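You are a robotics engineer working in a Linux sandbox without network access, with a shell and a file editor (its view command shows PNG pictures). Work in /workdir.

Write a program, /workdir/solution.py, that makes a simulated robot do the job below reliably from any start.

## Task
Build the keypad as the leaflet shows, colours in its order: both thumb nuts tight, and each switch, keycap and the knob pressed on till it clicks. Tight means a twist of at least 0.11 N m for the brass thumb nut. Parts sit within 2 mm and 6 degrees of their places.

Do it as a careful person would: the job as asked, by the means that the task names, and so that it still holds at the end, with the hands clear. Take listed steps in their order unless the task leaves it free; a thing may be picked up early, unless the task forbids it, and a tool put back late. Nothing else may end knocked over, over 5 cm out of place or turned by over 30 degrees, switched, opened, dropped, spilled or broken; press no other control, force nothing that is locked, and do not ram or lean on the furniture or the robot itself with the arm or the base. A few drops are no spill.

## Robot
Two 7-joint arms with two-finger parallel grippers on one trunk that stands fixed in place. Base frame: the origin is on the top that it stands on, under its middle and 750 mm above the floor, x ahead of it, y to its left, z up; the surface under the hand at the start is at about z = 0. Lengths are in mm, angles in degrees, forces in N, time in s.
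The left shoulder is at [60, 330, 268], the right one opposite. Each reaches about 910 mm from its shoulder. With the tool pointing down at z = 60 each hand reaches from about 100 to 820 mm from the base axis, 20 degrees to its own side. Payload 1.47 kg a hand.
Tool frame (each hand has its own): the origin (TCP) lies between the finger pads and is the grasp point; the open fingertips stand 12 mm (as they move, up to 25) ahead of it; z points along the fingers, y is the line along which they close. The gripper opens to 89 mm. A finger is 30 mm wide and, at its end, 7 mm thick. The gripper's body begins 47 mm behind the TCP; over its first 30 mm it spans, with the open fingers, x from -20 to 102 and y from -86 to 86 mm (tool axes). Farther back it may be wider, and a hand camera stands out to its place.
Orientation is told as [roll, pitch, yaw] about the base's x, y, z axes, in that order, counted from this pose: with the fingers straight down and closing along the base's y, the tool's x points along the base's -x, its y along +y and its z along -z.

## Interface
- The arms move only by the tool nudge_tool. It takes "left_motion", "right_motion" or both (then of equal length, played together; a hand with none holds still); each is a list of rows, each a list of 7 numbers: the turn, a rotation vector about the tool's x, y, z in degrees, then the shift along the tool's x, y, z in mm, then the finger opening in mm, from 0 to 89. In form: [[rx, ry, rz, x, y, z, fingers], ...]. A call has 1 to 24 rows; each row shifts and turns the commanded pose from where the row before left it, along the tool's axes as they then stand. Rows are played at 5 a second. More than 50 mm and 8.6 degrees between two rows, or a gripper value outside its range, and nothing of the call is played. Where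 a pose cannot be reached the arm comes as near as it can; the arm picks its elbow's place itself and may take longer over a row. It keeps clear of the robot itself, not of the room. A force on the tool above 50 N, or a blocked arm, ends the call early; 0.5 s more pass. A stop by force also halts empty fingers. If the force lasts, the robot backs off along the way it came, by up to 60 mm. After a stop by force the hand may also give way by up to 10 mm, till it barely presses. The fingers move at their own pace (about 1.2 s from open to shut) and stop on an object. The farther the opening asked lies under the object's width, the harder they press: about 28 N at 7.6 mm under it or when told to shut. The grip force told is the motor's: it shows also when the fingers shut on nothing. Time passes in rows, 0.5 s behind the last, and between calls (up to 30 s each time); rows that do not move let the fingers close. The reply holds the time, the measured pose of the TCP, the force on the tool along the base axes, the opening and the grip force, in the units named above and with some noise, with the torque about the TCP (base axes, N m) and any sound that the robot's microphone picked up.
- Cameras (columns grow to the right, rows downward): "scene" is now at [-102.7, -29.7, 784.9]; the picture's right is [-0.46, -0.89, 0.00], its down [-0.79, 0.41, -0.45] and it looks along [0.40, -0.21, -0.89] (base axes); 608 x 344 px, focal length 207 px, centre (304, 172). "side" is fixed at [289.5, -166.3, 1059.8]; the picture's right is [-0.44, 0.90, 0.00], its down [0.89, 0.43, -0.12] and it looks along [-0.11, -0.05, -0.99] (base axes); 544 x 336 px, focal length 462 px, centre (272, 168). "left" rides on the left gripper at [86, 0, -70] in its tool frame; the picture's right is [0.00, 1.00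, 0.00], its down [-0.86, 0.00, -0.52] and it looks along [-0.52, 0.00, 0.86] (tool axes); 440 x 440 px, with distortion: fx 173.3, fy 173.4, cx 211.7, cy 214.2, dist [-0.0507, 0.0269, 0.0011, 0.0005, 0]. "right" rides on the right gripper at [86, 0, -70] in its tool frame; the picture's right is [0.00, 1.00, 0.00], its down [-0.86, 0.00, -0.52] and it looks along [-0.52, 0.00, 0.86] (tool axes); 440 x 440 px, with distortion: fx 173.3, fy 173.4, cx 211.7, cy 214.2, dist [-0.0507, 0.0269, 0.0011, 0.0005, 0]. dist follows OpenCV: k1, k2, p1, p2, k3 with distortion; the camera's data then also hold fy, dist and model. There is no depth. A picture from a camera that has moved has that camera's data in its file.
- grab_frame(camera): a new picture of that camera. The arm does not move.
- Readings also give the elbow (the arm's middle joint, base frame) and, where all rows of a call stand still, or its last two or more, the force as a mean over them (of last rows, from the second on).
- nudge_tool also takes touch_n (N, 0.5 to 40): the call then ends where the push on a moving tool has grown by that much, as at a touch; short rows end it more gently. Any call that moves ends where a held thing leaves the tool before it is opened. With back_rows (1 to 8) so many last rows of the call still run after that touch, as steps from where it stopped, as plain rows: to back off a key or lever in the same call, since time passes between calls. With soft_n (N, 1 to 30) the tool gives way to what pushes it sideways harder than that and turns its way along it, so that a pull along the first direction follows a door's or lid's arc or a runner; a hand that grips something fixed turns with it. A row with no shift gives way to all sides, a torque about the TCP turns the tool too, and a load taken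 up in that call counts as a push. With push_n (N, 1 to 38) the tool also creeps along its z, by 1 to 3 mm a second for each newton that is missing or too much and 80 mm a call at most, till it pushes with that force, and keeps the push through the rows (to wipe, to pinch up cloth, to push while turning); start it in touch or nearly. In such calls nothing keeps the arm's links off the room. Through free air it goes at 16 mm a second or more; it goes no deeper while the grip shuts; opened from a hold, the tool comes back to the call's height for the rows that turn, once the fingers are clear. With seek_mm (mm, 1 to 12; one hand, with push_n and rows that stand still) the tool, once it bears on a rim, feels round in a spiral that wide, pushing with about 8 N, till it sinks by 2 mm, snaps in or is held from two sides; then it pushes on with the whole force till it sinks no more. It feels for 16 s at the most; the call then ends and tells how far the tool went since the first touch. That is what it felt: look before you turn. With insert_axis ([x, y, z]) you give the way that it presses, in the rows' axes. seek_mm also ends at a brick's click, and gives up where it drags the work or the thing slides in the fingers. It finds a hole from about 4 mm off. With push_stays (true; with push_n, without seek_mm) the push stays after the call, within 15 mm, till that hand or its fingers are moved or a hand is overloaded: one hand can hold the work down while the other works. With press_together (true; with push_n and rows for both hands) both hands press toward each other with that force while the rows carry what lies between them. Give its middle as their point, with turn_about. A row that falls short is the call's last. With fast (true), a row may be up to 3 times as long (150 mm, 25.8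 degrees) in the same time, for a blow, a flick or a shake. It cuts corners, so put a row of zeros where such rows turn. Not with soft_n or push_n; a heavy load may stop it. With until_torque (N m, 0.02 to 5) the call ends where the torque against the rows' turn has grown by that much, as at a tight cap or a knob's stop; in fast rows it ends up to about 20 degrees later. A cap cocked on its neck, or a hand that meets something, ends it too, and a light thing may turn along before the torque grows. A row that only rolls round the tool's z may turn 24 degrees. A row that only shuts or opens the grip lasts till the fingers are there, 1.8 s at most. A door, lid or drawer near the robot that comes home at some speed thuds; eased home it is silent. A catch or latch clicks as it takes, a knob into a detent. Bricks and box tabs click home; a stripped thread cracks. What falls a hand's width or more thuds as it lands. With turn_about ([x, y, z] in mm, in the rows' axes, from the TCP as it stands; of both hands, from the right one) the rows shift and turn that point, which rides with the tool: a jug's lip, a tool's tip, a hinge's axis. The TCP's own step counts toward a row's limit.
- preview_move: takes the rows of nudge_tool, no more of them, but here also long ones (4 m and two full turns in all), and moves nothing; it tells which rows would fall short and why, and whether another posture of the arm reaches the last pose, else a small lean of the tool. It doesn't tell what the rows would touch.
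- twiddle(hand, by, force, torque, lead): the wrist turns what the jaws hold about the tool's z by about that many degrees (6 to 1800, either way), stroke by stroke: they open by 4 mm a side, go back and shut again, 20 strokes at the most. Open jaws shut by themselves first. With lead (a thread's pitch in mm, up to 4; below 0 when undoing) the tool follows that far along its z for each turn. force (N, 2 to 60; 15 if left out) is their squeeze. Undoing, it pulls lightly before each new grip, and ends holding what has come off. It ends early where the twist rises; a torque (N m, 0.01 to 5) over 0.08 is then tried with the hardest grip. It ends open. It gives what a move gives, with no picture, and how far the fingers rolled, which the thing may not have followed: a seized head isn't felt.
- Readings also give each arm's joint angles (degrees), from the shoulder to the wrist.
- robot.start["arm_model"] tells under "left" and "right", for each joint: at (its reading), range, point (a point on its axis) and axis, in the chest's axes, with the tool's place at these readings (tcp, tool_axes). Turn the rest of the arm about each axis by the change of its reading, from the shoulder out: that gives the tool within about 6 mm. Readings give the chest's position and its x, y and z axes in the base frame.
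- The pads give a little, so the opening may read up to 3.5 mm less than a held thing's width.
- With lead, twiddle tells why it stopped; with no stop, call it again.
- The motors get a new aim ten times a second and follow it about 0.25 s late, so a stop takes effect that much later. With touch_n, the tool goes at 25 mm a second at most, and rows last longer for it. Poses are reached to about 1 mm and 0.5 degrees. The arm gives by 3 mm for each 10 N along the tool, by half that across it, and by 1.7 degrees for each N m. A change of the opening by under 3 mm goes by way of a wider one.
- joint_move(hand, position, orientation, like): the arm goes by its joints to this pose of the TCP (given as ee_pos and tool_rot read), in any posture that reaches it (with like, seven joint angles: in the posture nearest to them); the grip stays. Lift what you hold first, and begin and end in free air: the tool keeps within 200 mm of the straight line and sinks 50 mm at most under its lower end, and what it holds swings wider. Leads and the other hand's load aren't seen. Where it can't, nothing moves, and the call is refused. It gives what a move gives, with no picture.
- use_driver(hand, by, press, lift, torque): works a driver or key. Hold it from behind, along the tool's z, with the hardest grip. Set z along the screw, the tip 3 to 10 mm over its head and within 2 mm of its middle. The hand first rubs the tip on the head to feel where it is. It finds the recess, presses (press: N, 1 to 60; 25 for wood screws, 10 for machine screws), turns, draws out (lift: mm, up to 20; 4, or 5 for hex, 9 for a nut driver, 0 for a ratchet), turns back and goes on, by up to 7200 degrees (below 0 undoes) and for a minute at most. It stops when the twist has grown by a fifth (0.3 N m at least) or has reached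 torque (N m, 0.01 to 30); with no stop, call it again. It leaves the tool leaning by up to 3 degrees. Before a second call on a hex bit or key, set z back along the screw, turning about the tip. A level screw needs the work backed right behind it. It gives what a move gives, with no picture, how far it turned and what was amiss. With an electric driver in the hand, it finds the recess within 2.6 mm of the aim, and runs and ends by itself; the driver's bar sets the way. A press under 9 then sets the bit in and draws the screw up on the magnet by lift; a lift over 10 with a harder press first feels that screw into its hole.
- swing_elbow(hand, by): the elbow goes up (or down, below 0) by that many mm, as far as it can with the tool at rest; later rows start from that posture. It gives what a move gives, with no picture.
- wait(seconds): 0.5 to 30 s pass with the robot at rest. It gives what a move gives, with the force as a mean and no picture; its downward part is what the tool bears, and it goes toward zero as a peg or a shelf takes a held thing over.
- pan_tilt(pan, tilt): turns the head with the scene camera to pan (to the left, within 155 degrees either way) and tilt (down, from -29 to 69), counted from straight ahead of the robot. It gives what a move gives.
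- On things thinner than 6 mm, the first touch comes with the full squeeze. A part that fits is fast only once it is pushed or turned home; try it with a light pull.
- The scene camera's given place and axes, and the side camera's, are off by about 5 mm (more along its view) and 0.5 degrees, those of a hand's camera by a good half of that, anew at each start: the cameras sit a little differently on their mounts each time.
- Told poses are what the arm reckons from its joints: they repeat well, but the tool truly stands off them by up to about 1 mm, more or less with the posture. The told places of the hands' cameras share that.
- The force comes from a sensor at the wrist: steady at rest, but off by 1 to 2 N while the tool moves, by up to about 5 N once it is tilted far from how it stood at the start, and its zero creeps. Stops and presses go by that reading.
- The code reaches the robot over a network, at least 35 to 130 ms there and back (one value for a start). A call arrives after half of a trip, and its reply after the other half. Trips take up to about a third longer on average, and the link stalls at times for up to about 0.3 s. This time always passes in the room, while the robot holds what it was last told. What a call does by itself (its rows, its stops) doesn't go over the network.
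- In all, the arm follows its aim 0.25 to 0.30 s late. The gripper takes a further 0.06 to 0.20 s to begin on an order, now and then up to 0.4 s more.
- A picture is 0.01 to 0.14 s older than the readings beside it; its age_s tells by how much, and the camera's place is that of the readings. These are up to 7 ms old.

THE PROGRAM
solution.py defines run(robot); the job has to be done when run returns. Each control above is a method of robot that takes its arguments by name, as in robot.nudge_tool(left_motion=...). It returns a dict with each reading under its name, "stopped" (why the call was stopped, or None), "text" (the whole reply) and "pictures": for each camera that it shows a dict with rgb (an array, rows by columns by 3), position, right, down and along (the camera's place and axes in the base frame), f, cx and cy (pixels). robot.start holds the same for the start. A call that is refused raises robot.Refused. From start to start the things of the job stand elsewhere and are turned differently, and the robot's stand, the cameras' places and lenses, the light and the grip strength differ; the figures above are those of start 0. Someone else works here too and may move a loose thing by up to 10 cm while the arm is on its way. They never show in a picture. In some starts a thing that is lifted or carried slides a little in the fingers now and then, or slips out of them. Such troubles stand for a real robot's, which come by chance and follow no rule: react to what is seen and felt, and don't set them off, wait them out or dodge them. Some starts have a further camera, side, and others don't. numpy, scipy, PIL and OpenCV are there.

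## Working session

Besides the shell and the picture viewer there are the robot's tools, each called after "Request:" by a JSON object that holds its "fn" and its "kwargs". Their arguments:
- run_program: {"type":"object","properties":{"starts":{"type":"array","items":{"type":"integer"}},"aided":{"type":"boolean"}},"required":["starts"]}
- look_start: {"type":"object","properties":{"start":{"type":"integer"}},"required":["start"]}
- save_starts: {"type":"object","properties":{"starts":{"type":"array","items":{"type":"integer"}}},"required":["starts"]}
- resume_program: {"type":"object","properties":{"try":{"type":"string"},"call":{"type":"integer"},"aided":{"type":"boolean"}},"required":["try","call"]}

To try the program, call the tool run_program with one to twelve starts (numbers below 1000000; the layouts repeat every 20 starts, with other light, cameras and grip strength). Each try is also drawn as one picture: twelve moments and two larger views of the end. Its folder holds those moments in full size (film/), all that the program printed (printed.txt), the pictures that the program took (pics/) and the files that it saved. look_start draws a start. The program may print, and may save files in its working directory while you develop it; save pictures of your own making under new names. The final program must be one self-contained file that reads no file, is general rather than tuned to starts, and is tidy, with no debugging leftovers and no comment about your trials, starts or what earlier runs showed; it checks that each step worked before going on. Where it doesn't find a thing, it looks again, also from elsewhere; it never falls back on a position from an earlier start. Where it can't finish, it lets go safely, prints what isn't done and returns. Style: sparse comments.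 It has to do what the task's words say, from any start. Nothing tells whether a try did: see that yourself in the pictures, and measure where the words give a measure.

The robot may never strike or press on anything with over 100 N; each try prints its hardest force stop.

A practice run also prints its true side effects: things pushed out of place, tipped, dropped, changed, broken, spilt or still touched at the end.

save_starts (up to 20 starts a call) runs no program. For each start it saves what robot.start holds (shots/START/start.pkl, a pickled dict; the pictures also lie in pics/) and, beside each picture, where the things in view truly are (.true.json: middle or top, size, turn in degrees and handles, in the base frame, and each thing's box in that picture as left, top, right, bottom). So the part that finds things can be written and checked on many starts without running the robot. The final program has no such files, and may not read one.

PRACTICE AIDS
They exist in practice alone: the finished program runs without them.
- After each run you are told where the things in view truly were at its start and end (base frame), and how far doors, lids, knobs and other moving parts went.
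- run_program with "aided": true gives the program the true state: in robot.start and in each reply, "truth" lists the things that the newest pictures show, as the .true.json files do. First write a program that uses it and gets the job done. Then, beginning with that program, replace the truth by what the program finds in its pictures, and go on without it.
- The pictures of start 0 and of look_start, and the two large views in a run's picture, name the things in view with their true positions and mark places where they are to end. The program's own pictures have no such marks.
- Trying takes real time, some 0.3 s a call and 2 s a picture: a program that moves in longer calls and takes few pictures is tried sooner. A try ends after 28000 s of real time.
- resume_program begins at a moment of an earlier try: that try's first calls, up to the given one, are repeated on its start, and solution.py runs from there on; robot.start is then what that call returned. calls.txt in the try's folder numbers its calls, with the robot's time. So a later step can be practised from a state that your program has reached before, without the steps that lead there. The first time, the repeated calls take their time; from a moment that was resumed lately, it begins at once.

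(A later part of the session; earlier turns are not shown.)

View /workdir/tmp/a.png

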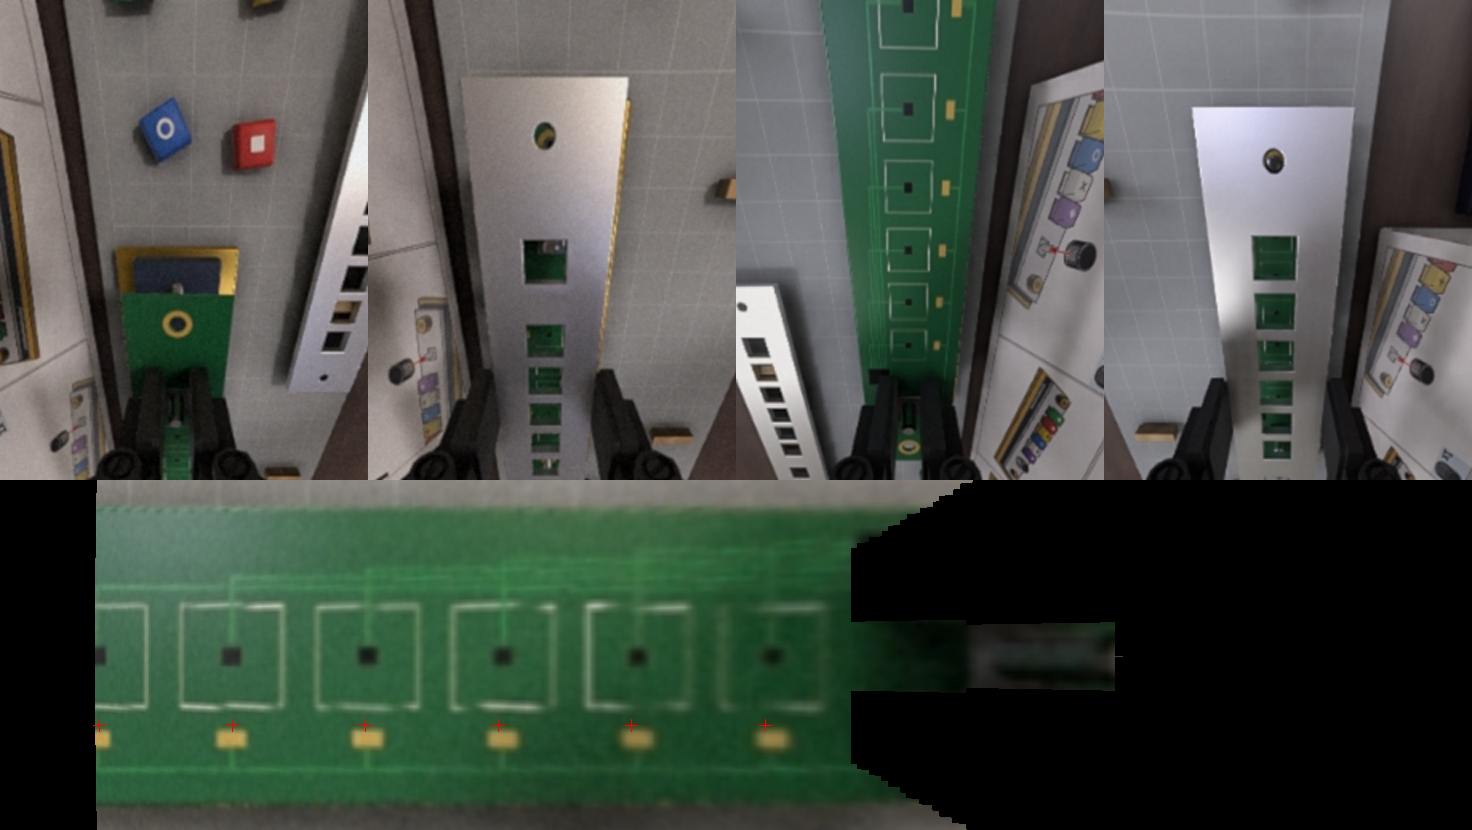

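```bash
cd /workdir; wc -l src/*.py exp/*.py *.py
```

```text
   299 src/a_arm.py
   263 src/b_view.py
   278 src/c_parts.py
   235 src/d_bench.py
   333 src/e_job.py
   117 exp/base.py
    57 exp/d1.py
    78 exp/dbg.py
    23 exp/e1.py
    33 exp/e10.py
    35 exp/e11.py
    31 exp/e12.py
    23 exp/e13.py
    26 exp/e2.py
    16 exp/e3.py
    23 exp/e4.py
    13 exp/e5.py
    18 exp/e6.py
    18 exp/e7.py
    30 exp/e8.py
    39 exp/e9.py
    11 exp/r1.py
    31 fake.py
    16 kin.py
    62 meas.py
  1497 solution.py
    22 t1.py
    23 t2.py
    23 t3.py
    13 t4.py
    12 t5.py
    32 t6.py
    72 tools.py
    40 vt.py
  3842 total
```

```bash
cd /workdir; cat src/a_arm.py
```

```text
"""Builds the keypad with the right hand and its camera. Lengths in mm, angles in degrees."""
from itertools import permutations, product

import cv2
import numpy as np
from scipy.optimize import least_squares
from scipy.spatial.transform import Rotation

UP = np.array([0., 0., 1.])
TOOL_DOWN = np.diag([-1., 1., -1.])
TRAVEL_Z = 90.


class Trouble(Exception):
    """A step that could not be done."""


def turn(vector):
    return cv2.Rodrigues(np.radians(np.array(vector, float)))[0]


def turn_of(matrix):
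    return Rotation.from_matrix(matrix).as_rotvec(degrees=True)


def spin(yaw):
    return turn([0, 0, yaw])


def upright(yaw):
    return spin(yaw) @ TOOL_DOWN


def heading(vector):
    return np.degrees(np.arctan2(vector[1], vector[0]))


def tilt_of(vector):
    return np.degrees(np.arccos(np.clip(vector[2], -1, 1)))


def wrap(angle, period=360):
    return (angle + period / 2) % period - period / 2


def norm(vector):
    return np.linalg.norm(vector, axis=-1)


def at_height(point, z):
    return np.array([point[0], point[1], z])


def tip_ahead(opening):
    """How far the fingertips stand ahead of the TCP."""
    return np.sqrt(55 ** 2 - (opening / 2 - 9) ** 2) - 29.9


# ---------------------------------------------------------------- the arm

class Chain:
    """Kinematics of one arm, to choose postures and to foresee joint moves."""

    def __init__(self, model, origin, axes):
        self.axes = np.array(model['axis']) @ axes
        self.axes /= norm(self.axes)[:, None]
        self.points = np.array(model['point']) @ axes + origin
        self.tcp = np.array(model['tcp']) @ axes + origin
        self.tool = (np.array(model['tool_axes']) @ axes).T
        self.rest = np.array(model['at'])
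        self.low, self.high = np.array(model['range']).T
        self.shoulder = self.points[0]

    def forward(self, joints):
        rot, shift, points, axes = np.eye(3), np.zeros(3), [], []
        for axis, point, angle in zip(self.axes, self.points, joints - self.rest):
            points.append(rot @ point + shift)
            axes.append(rot @ axis)
            rot = rot @ turn(axis * angle)
            shift = points[-1] - rot @ point
        return rot @ self.tcp + shift, rot @ self.tool, np.array(points), np.array(axes)

    def solve(self, pos, rot, like):
        low, high = self.low + 5, self.high - 5
        stiff = np.array([.3, .03, .3, .03, .6, .03, .003]) ** 2
        joints = np.clip(like, low, high)
        for i in range(40):
            tcp, tool, points, axes = self.forward(joints)
            miss = np.r_[pos - tcp, 3.5 * turn_of(rot @ tool.T)]
            if i > 15 and norm(miss) < .5:
                return joints
            jac = np.vstack([np.radians(np.cross(axes, tcp - points).T), 3.5 * axes.T])
            pull = stiff * (i < 15)
            free = np.ones(7, bool)
            for _ in range(2):
                part = jac * free
                step = np.linalg.solve(part.T @ part + np.diag(pull + .01), part.T @ miss + free * pull * (like - joints))
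                free &= ~((joints <= low) & (step < 0) | (joints >= high) & (step > 0))
            joints = np.clip(joints + step * min(1, 25 / (abs(step).max() + 1e-9)), low, high)
        return None

    def needs_flip(self, pos, rot):
        """Close to the shoulder the tool only points down with the wrist folded over."""
        return norm((pos - 247 * rot[:, 2] - self.shoulder)[:2]) < 226

    def posture(self, pos, rot, flipped):
        """Joint angles for a pose and how strained they are; None where it is out of reach."""
        bearing = heading(pos - 247 * rot[:, 2] - self.shoulder)
        roll = wrap(bearing + 90 - heading(rot[:, 1]) + (30 if flipped else 180))
        like = np.array([bearing * self.axes[0, 2], -15, 0, 145, 155 * flipped, 40 - 80 * flipped, np.clip(roll, -150, 150)])
        joints = self.solve(pos, rot, like)
        if joints is None or (joints[4] > 90) != flipped:
            return None, np.inf
        room = np.minimum(joints - self.low, self.high - joints)
        return joints, np.maximum(0, [30, 20, 20, 8, 15, 20, 35] - room).sum() + .2 * abs(joints[4] - like[4])


class Hand:
    WRIST = np.array([[102, y, z] for y in (-30, 30) for z in (-50, -90)]
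                     + [[x, y, z] for x, y in ((45, 0), (-45, 0), (0, 55), (0, -55)) for z in (-85, -250)], float)

    def __init__(self, robot, side):
        start = robot.start
        self.robot, self.side = robot, side
        self.chain = Chain(start['arm_model'][side], np.array(start['chest position']), np.array(start['chest axes']))
        self.wall = None
        self.load = np.zeros((0, 3))
        self.sounds = []
        self.read(start)
        self.sync()
        self.opening = min(self.width, 89.)

    def read(self, reply):
        key = self.side + '_'
        self.pos = np.array(reply[key + 'ee_pos'], float)
        self.rot = Rotation.from_euler('xyz', reply[key + 'tool_rot'], degrees=True).as_matrix() @ TOOL_DOWN
        self.force = np.array(reply[key + 'wrist_force'], float)
        self.width = reply[key + 'gripper_width']
        self.joints = np.array(reply[key + 'joint angles'], float)
        self.stopped = reply.get('stopped') or ''
        for line in reply['text'].split('\n'):
            if line.startswith('heard:'):
                self.sounds += line[6:].replace(',', ' ').split()

    def sync(self):
        """Take the measured pose as the commanded one."""
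        self.aim, self.aim_rot = self.pos, self.rot

    @property
    def flipped(self):
        return bool(abs(self.joints[4]) > 90)

    def rows(self, steps, **options):
        rows = [[float(value) for value in (*step, self.opening)] for step in steps]
        self.read(self.robot.nudge_tool(**{self.side + '_motion': rows}, **options))
        for step in steps:
            self.aim = self.aim + self.aim_rot @ step[3:]
            self.aim_rot = self.aim_rot @ turn(step[:3])
        if self.stopped or 'push_n' in options or norm(self.aim - self.pos) > 6:
            self.sync()

    def stay(self, count, **options):
        self.rows([np.zeros(6)] * count, **options)

    def grip(self, opening):
        self.opening = opening
        self.stay(1)

    def push(self, force, count, **options):
        self.stay(count, push_n=force, **(options or {'soft_n': 1}))

    def line(self, pos, rot=None, step=25., **options):
        """Straight move; tells whether the tool got there."""
        rot = self.aim_rot if rot is None else rot
        shift, twist = pos - self.aim, turn_of(self.aim_rot.T @ rot)
        count = int(max(norm(shift) / step, norm(twist) / 8)) + 1
        steps = [np.r_[twist, (self.aim_rot @ turn(twist * i / count)).T @ shift] / count for i in range(count)]
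        for i in range(0, count, 24):
            self.rows(steps[i:i + 24], **options)
            if self.stopped:
                return False
        return norm(self.pos - pos) < 3

    def rise(self, z=TRAVEL_Z):
        for _ in range(3):
            if self.pos[2] < z - 6:
                self.line(at_height(self.aim, z))

    def hull(self, pos, rot, opening=None):
        """Outer points of the hand's body, and of its fingertips with what they hold."""
        opening = self.opening if opening is None else opening
        signs, tip = np.array(list(product((-1, 1), (-1, 1), (1,)))), tip_ahead(opening)
        body = np.vstack([self.WRIST, signs * [16, 41 + opening / 2, tip - 59]])
        body = ((body + body[:, None]) / 2)[np.triu_indices(len(body))]
        tips = np.vstack([signs * [15, 7 + opening / 2, tip], self.load])
        return pos + body @ rot.T, pos + tips @ rot.T

    def room(self, pos, rot, opening=None):
        """Least distance of the hand and its load from the leaflet, the robot's stands and things on the table."""
        body, tips = self.hull(pos, rot, opening)
        points = np.vstack([body, tips])
        x, y, z = points.T
        gaps = [body[:, 2] - 26, np.hypot(x - self.chain.shoulder[0], abs(y) - abs(self.chain.shoulder[1])) - 64,
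                np.hypot(x, y) - np.where(abs(z - 92) < 30, 74, 52)]
        if self.wall is not None:
            gaps.append(np.maximum(.866 * (self.wall - x) + .5 * z, z - 235))
        return min(gap.min() for gap in gaps)

    def lowest(self, pos, rot):
        return np.vstack(self.hull(pos, rot))[:, 2].min()

    def strain(self, pos, rot, flipped, opening=None):
        """Cost of standing at a pose; infinite where the hand can't be."""
        room = self.room(pos, rot, opening)
        if room < 1 or self.chain.needs_flip(pos, rot) and not flipped:
            return np.inf
        joints, strain = self.chain.posture(pos, rot, flipped)
        return strain if joints is None else strain + 2 * max(0, 15 - room) + .03 * abs(joints - self.joints).max()

    def choose(self, options):
        """The cheapest of (cost, poses, opening, result), and the wrist posture that serves all its poses."""
        least, choice = np.inf, None
        for cost, poses, opening, result in sorted(options, key=lambda option: option[0]):
            for flipped in (self.flipped,) if len(self.load) else (False, True):
                total = cost + 40 * (flipped != self.flipped)
                for pos, rot in poses:
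                    if total < least:
                        total += self.strain(pos, rot, flipped, opening)
                if total < least:
                    least, choice = total, (result, flipped)
        if choice is None:
            raise Trouble('the arm cannot get there')
        return choice

    def swing(self, pos, rot, joints):
        angles = Rotation.from_matrix(rot @ TOOL_DOWN).as_euler('xyz', degrees=True)
        self.read(self.robot.joint_move(hand=self.side, position=[float(v) for v in pos],
                                        orientation=[float(v) for v in angles], like=[float(v) for v in joints]))
        self.aim, self.aim_rot = np.array(pos, float), rot
        if self.stopped or norm(self.pos - pos) > 6:
            self.sync()
            if norm(self.pos - pos) > 6 and 'left the tool' not in self.stopped:
                raise Trouble('the arm was stopped on its way')

    def hop(self, pos, rot, depth=0):
        """Joint move in the present posture, split where its arc would come close to something."""
        joints, _ = self.chain.posture(pos, rot, self.flipped)
        if joints is None:
            raise Trouble('a place is out of reach')
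        path = [self.chain.forward(self.joints + (joints - self.joints) * t)[:2] for t in np.linspace(0, 1, 13)]
        rooms = [self.room(*pose) for pose in path]
        lows = [self.lowest(*pose) for pose in path]
        if min(rooms) > min(15, rooms[0] - 2, rooms[-1] - 2) and min(lows) > min(60, lows[0] - 3, lows[-1] - 3):
            try:
                return self.swing(pos, rot, joints)
            except self.robot.Refused:
                pass
        if depth == 3:
            raise Trouble('no free way for the arm')
        middle, way = (self.pos + pos) / 2, path[6][1]
        for lift, out in product((10, 50, 110, 180), (0, 25, -25, 50, -50, 100)):
            via = middle + [out, 0, lift]
            if self.room(via, way) > 22 and self.strain(via, way, self.flipped) < np.inf:
                self.hop(via, way, depth + 1)
                return self.hop(pos, rot, depth + 1)
        raise Trouble('no free way for the arm')

    def travel(self, pos, rot, flipped=None):
        pos = np.array(pos, float)
        flipped = self.flipped if flipped is None else flipped
        for lift in (0, 80, 120):
            try:
                self.rise(self.pos[2] + lift)
                if flipped != self.flipped:
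                    self.fold(flipped)
                return self.hop(pos, rot)
            except Trouble as error:
                failure = error
        raise failure

    def fold(self, flipped):
        """Change the wrist's posture high above the work, where its wide swing is harmless."""
        for reach, z in ((215, 310), (250, 340), (290, 380)):
            pos, rot = at_height(self.chain.shoulder, z) + [reach, 0, 0], upright(90)
            joints, _ = self.chain.posture(pos, rot, flipped)
            try:
                self.hop(pos, rot)
                return self.swing(pos, rot, joints)
            except self.robot.Refused:
                pass
        raise Trouble('the wrist would not change its posture')

    def park(self):
        """Draw an idle arm in and swing it to its own side."""
        self.rise(380)
        start = heading(self.aim - self.chain.shoulder)
        rot = spin(-start) @ self.aim_rot
        for bearing in np.linspace(start, np.copysign(50, self.chain.shoulder[1]), 3):
            self.line(at_height(self.chain.shoulder, 380) + spin(bearing) @ [300, 0, 0], spin(bearing) @ rot, step=45)
```

```bash
cd /workdir; cat src/b_view.py
```

```text
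# ---------------------------------------------------------------- the camera

class View:
    """One picture of the hand camera. All views share the correction of its mount."""
    MOUNT = np.array([86., 0., -70.])
    AXES = np.array([[0, 1, 0], [-.8572, 0, -.515], [-.515, 0, .8572]]).T

    def __init__(self, picture, pos, rot, opening, correction):
        self.rgb = picture['rgb'].astype(np.float32)
        self.focal = np.array([picture['f'], picture.get('fy', picture['f'])])
        self.centre = np.array([picture['cx'], picture['cy']])
        self.dist = np.array(picture.get('dist', np.zeros(5)), float)
        self.pos, self.rot, self.correction = pos, rot, correction
        self.free = np.full(self.rgb.shape[:2], 255, np.uint8)
        tip, half = tip_ahead(opening), opening / 2
        finger = [[x, half + y, tip - z] for x in (-17, 17) for y, z in ((-.5, -1), (9, -1), (-.5, 35), (17, 30))]
        link = [[x, half + y, tip - z] for x in (-17, 17) for y, z in ((-5, 33), (20, 30), (38, 60), (38, 75), (-25, 75))]
        for outline, side in product((finger, link), (-1, 1)):
            self.hide(pos + (np.array(outline) * [1, side, 1]) @ rot.T)
        self.free[int(self.project(pos + rot @ [33, 0, -47])[1]):] = 0

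    def hide(self, points):
        cv2.fillConvexPoly(self.free, cv2.convexHull(np.int32(self.project(points).round())), 0)

    @property
    def eye(self):
        return self.pos + self.rot @ (self.MOUNT + self.correction[:3])

    @property
    def axes(self):
        return self.rot @ self.AXES @ turn(self.correction[3:])

    def project(self, points):
        local = (points - self.eye) @ self.axes
        x, y = np.moveaxis(np.clip(local[..., :2] / np.maximum(local[..., 2:], 1), -2.5, 2.5), -1, 0)
        k1, k2, p1, p2, k3 = self.dist
        r2 = x * x + y * y
        gain = 1 + r2 * (k1 + r2 * (k2 + r2 * k3))
        return self.centre + self.focal * np.stack([x * gain + 2 * p1 * x * y + p2 * (r2 + 2 * x * x),
                                                    y * gain + 2 * p2 * x * y + p1 * (r2 + 2 * y * y)], -1)

    def sample(self, pixels, image=None):
        image = self.rgb if image is None else image
        grid = np.float32(pixels).reshape(len(pixels), -1, 2)
        return cv2.remap(image, grid, None, cv2.INTER_LINEAR).reshape(pixels.shape[:-1] + image.shape[2:])

    def sees(self, pixels):
        return self.sample(pixels, self.free) == 255

    def sharpness(self, points):
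        """Pixels per mm, discounted for a slanting look."""
        rays = points - self.eye
        return self.focal[0] * rays[..., 2] ** 2 / norm(rays) ** 3


def grid(origin, across, along, size, step=1.):
    """Points of a plane patch: rows run across, columns along."""
    rows, columns = (np.arange(0, length, step) for length in size)
    return origin + rows[:, None, None] * across + columns[:, None] * along


def mosaic(views, points):
    """Colours at the points, each from the views that see it best."""
    total, weights = np.zeros(points.shape, np.float32), np.full(points.shape[:-1], 1e-20, np.float32)
    for view in views:
        pixels = view.project(points)
        weight = view.sees(pixels) * view.sharpness(points) ** 12
        total += weight[..., None] * view.sample(pixels)
        weights += weight
    return total / weights[..., None]


def blueness(rgb):
    return (rgb[..., 2] - rgb[..., 0]) / (rgb.sum(-1) + 60)


def greenness(rgb):
    return (rgb[..., 1] - np.maximum(rgb[..., 0], rgb[..., 2])) / (rgb.sum(-1) + 60)


def paleness(rgb):
    return np.log(rgb.min(-1) + 30) / 6


def locate(image, points, boxes, yaws):
    """Best place of a pattern of weighted boxes (x, y, length, width, weight): score, position, yaw."""
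    step, best = norm(points[0, 1] - points[0, 0]), (-np.inf,)
    reach = max(np.hypot(abs(x) + length / 2, abs(y) + width / 2) for x, y, length, width, _ in boxes) // step * step + step
    span = np.arange(-reach, reach + step / 2, step)
    for yaw in yaws:
        local = np.stack(np.meshgrid(span, span, indexing='ij'), -1) @ spin(yaw)[:2, :2]
        kernel = np.zeros(local.shape[:2], np.float32)
        for x, y, length, width, weight in boxes:
            cover = np.clip((np.array([length, width]) / 2 - abs(local - [x, y])) / step + .5, 0, 1).prod(-1)
            kernel += weight * cover / cover.sum()
        score = cv2.filter2D(image, -1, kernel, borderType=cv2.BORDER_REPLICATE)
        peak = np.unravel_index(score.argmax(), score.shape)
        if score[peak] > best[0]:
            best = score[peak], points[peak], yaw
    return best


# ---------------------------------------------------------------- the long parts, by their edges

def box_edges(x, y, length, width, z, spacing=8., inward=False):
    """Points on a rectangle, each with the normal that leads out of the material."""
    rows = []
    for axis, side in product((0, 1), (-1, 1)):
        half = np.array([length, width]) / 2
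        for along in np.linspace(-1, 1, max(2, int(2 * half[1 - axis] / spacing))) * (half[1 - axis] - 3.5):
            normal = side * np.eye(3)[axis]
            rows.append(np.r_[[x, y, z] + half[axis] * normal + along * np.eye(3)[1 - axis], -normal if inward else normal])
    return np.array(rows)


def ring_edges(x, radius, z, inward=False):
    normals = np.array([spin(angle)[:, 0] for angle in range(0, 360, 30)])
    return np.hstack([[x, 0, z] + radius * normals, -normals if inward else normals])


class Body:
    """Something rigid with a pose. The long parts have x along the row of keys, toward the knob."""

    def __init__(self, pos, rot, edges=None, tint=None):
        self.pos, self.rot, self.edges, self.tint = np.array(pos, float), rot, edges, tint
        self.match, self.plain_reach = 0., 2.

    def at(self, *local):
        return self.pos + self.rot @ local

    def covers(self, points, length, width):
        return np.all(abs((points - self.pos) @ spin(self.yaw))[..., :2] < [length / 2, width / 2], -1)

    @property
    def yaw(self):
        return heading(self.rot[:, 0])

    @property
    def tilt(self):
        return tilt_of(self.rot[:, 2])

    def within(self, frame):
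        """This pose in the axes of another body, or of the hand."""
        return Body((self.pos - frame.pos) @ frame.rot, frame.rot.T @ self.rot)

    def tool_for(self, pos, rot):
        """Where the tool must be to bring this pose, given in its axes, to that one."""
        rot = rot @ self.rot.T
        return pos - rot @ self.pos, rot

    def moved(self, change):
        return self.pos + change[:3], turn(change[3:]) @ self.rot

    def trace(self, view, reach):
        """Look for the edges that face away from the camera: their model points, pixels and normals."""
        points, normals = self.pos + self.edges[:, :3] @ self.rot.T, self.edges[:, 3:] @ self.rot.T
        pixels = view.project(points)
        along = view.project(points + .2 * np.cross(self.rot[:, 2], normals)) - pixels
        along /= norm(along)[:, None] + 1e-9
        across = along[:, ::-1] * [1, -1]
        across *= np.sign(np.sum((view.project(points + .2 * normals) - pixels) * across, 1))[:, None]
        offsets = np.arange(-reach - 1, reach + 1.01, .25)
        patch = pixels[:, None, None] + offsets[:, None, None] * across[:, None, None] + np.c_[[-1, 0, 1]] * along[:, None, None]
        colours = view.sample(patch).mean(2)
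        if self.tint and reach > self.plain_reach:
            slope = 400 * (self.tint(colours[:, :-6]) - self.tint(colours[:, 6:]))
        else:
            slope = norm(colours[:, :-6] - colours[:, 6:])
        peak = slope[:, 1:-1].argmax(1) + 1
        before, top, after = (slope[np.arange(len(peak)), peak + i] for i in (-1, 0, 1))
        offset = offsets[peak + 3] + .125 * (before - after) / np.minimum(before - 2 * top + after, -1e-6)
        rays = points - view.eye
        shown = view.sees(patch).all((1, 2)) & (view.sharpness(points) > .2) & (np.sum(rays * normals, 1) > -.04 * norm(rays))
        found = shown & (top >= np.maximum(before, after)) & (top > 10)
        return self.edges[found, :3], (pixels + offset[:, None] * across)[found], across[found], shown.sum()


LEVEL, FREE, FIXED = np.array([1, 1, 0, 0, 0, 1.]), np.ones(6), np.zeros(6)


def fit_edges(bodies, views, reaches, slack=LEVEL, mount_slack=FIXED):
    """Move the bodies, and the camera's mount if it has slack, till their edges lie on those in the pictures."""
    correction = views[0].correction
    for reach in reaches:
        traces = [(i, view, *body.trace(view, reach)) for i, body in enumerate(bodies) for view in views]
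        first = correction.copy()
        scale = np.r_[np.tile(slack * [10, 10, 10, 8, 8, 8], len(bodies)), mount_slack * [4, 4, 4, .7, .7, .7]]
        loose = scale > 0

        def unpack(values):
            changes = np.zeros(len(scale))
            changes[loose] = values * scale[loose]
            correction[:] = first + changes[-6:]
            return [body.moved(change) for body, change in zip(bodies, changes.reshape(-1, 6))]

        def misses(values):
            poses = unpack(values)
            return [np.sum((view.project(poses[i][0] + points @ poses[i][1].T) - pixels) * normals, 1)
                    for i, view, points, pixels, normals, _ in traces]

        values = least_squares(lambda values: np.concatenate(misses(values) + [.3 * values]), np.zeros(loose.sum()),
                               loss='cauchy', f_scale=reach / 4, max_nfev=8).x
        close = [np.sum(abs(miss) < .6) for miss in misses(values)]
        for i, (body, pose) in enumerate(zip(bodies, unpack(values))):
            own = slice(i * len(views), (i + 1) * len(views))
            body.pos, body.rot = pose
            body.match = sum(close[own]) / max(20, sum(trace[-1] for trace in traces[own]))


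STUD, ENCODER, HOLES = 93., 58.9, -65.8 + 19.02 * np.arange(6)
LENGTH, WIDTH, BOARD_THICK, PLATE_THICK, MAT_Z, SLAB_Z = 210., 42., 1.6, 5., 6., 22.8
MAT_SIZE = 660., 170.
CASE_EDGES = box_edges(0, 0, 214, 44, 0)
BOARD_EDGES = np.vstack([box_edges(0, 0, LENGTH, WIDTH, 0), *(ring_edges(x, 5.85, 0, True) for x in (-STUD, STUD))])
PLATE_EDGES = np.vstack([box_edges(0, 0, LENGTH, WIDTH, 0), *(box_edges(x, 0, 14, 14, 0, 4, True) for x in (*HOLES, ENCODER))])


def table(z, step):
    return grid(np.array([40., -800., z]), *np.eye(3)[:2], (340, 1120), step)


def find_case(views):
    points = table(SLAB_Z, 3.)
    score, pos, yaw = locate(blueness(mosaic(views, points)), points, [(0, 0, 206, 36, 1), (0, 25, 206, 6, -.5), (0, -25, 206, 6, -.5)],
                             range(-130, -49, 2))
    return Body(pos, spin(yaw), CASE_EDGES, blueness), score


def find_mat(views, yaw):
    points = table(MAT_Z, 2.)
    sides = [(0, y, 640, 6, w) for y, w in ((-82, 1), (82, 1), (-88, -1), (88, -1))]
    ends = [(x, 0, 6, 160, w) for x, w in ((-327, 1), (327, 1), (-333, -1), (333, -1))]
    score, pos, yaw = locate(paleness(mosaic(views, points)), points, sides + ends, yaw + np.arange(-6, 7))
    return Body(pos, spin(yaw), box_edges(0, 0, *MAT_SIZE, 0, 20), paleness), score


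def find_plate(views):
    pattern = [(x, y, 11, width, weight) for x in (*HOLES, ENCODER) for y, width, weight in ((0, 11, -2), (13, 10, 1), (-13, 10, 1))]
    pattern += [(x + 9.5, 0, 3, 11, 2) for x in HOLES] + [(x, 0, 11, 11, -12 / 7) for x in (*HOLES, ENCODER)]
    finds = []
    for z in (21, 11):
        points = table(z, 2.)
        finds.append(locate(paleness(mosaic(views, points)), points, pattern, range(-180, 180, 3)))
    score, pos, yaw = max(finds, key=lambda find: find[0])
    return Body(pos, spin(yaw), PLATE_EDGES), score


def find_board(views):
    points = table(12, 3.)
    score, pos, yaw = locate(np.clip(greenness(mosaic(views, points)), 0, .08), points, [(0, 0, LENGTH, WIDTH, 1), (0, 0, 240, 72, -.5)],
                             range(-180, 0, 3))
    return Body(pos, spin(yaw), BOARD_EDGES, greenness), score


def face_encoder(board, views):
    """Turn the board's axes so that x points to the end where the encoder hides the green."""
    def green(x):
        return np.median(greenness(mosaic(views, grid(board.at(x - 5, -5, 5), *board.rot.T[:2], (11, 11)))))

    if green(ENCODER) > green(-ENCODER):
        board.rot = board.rot @ spin(180)
```

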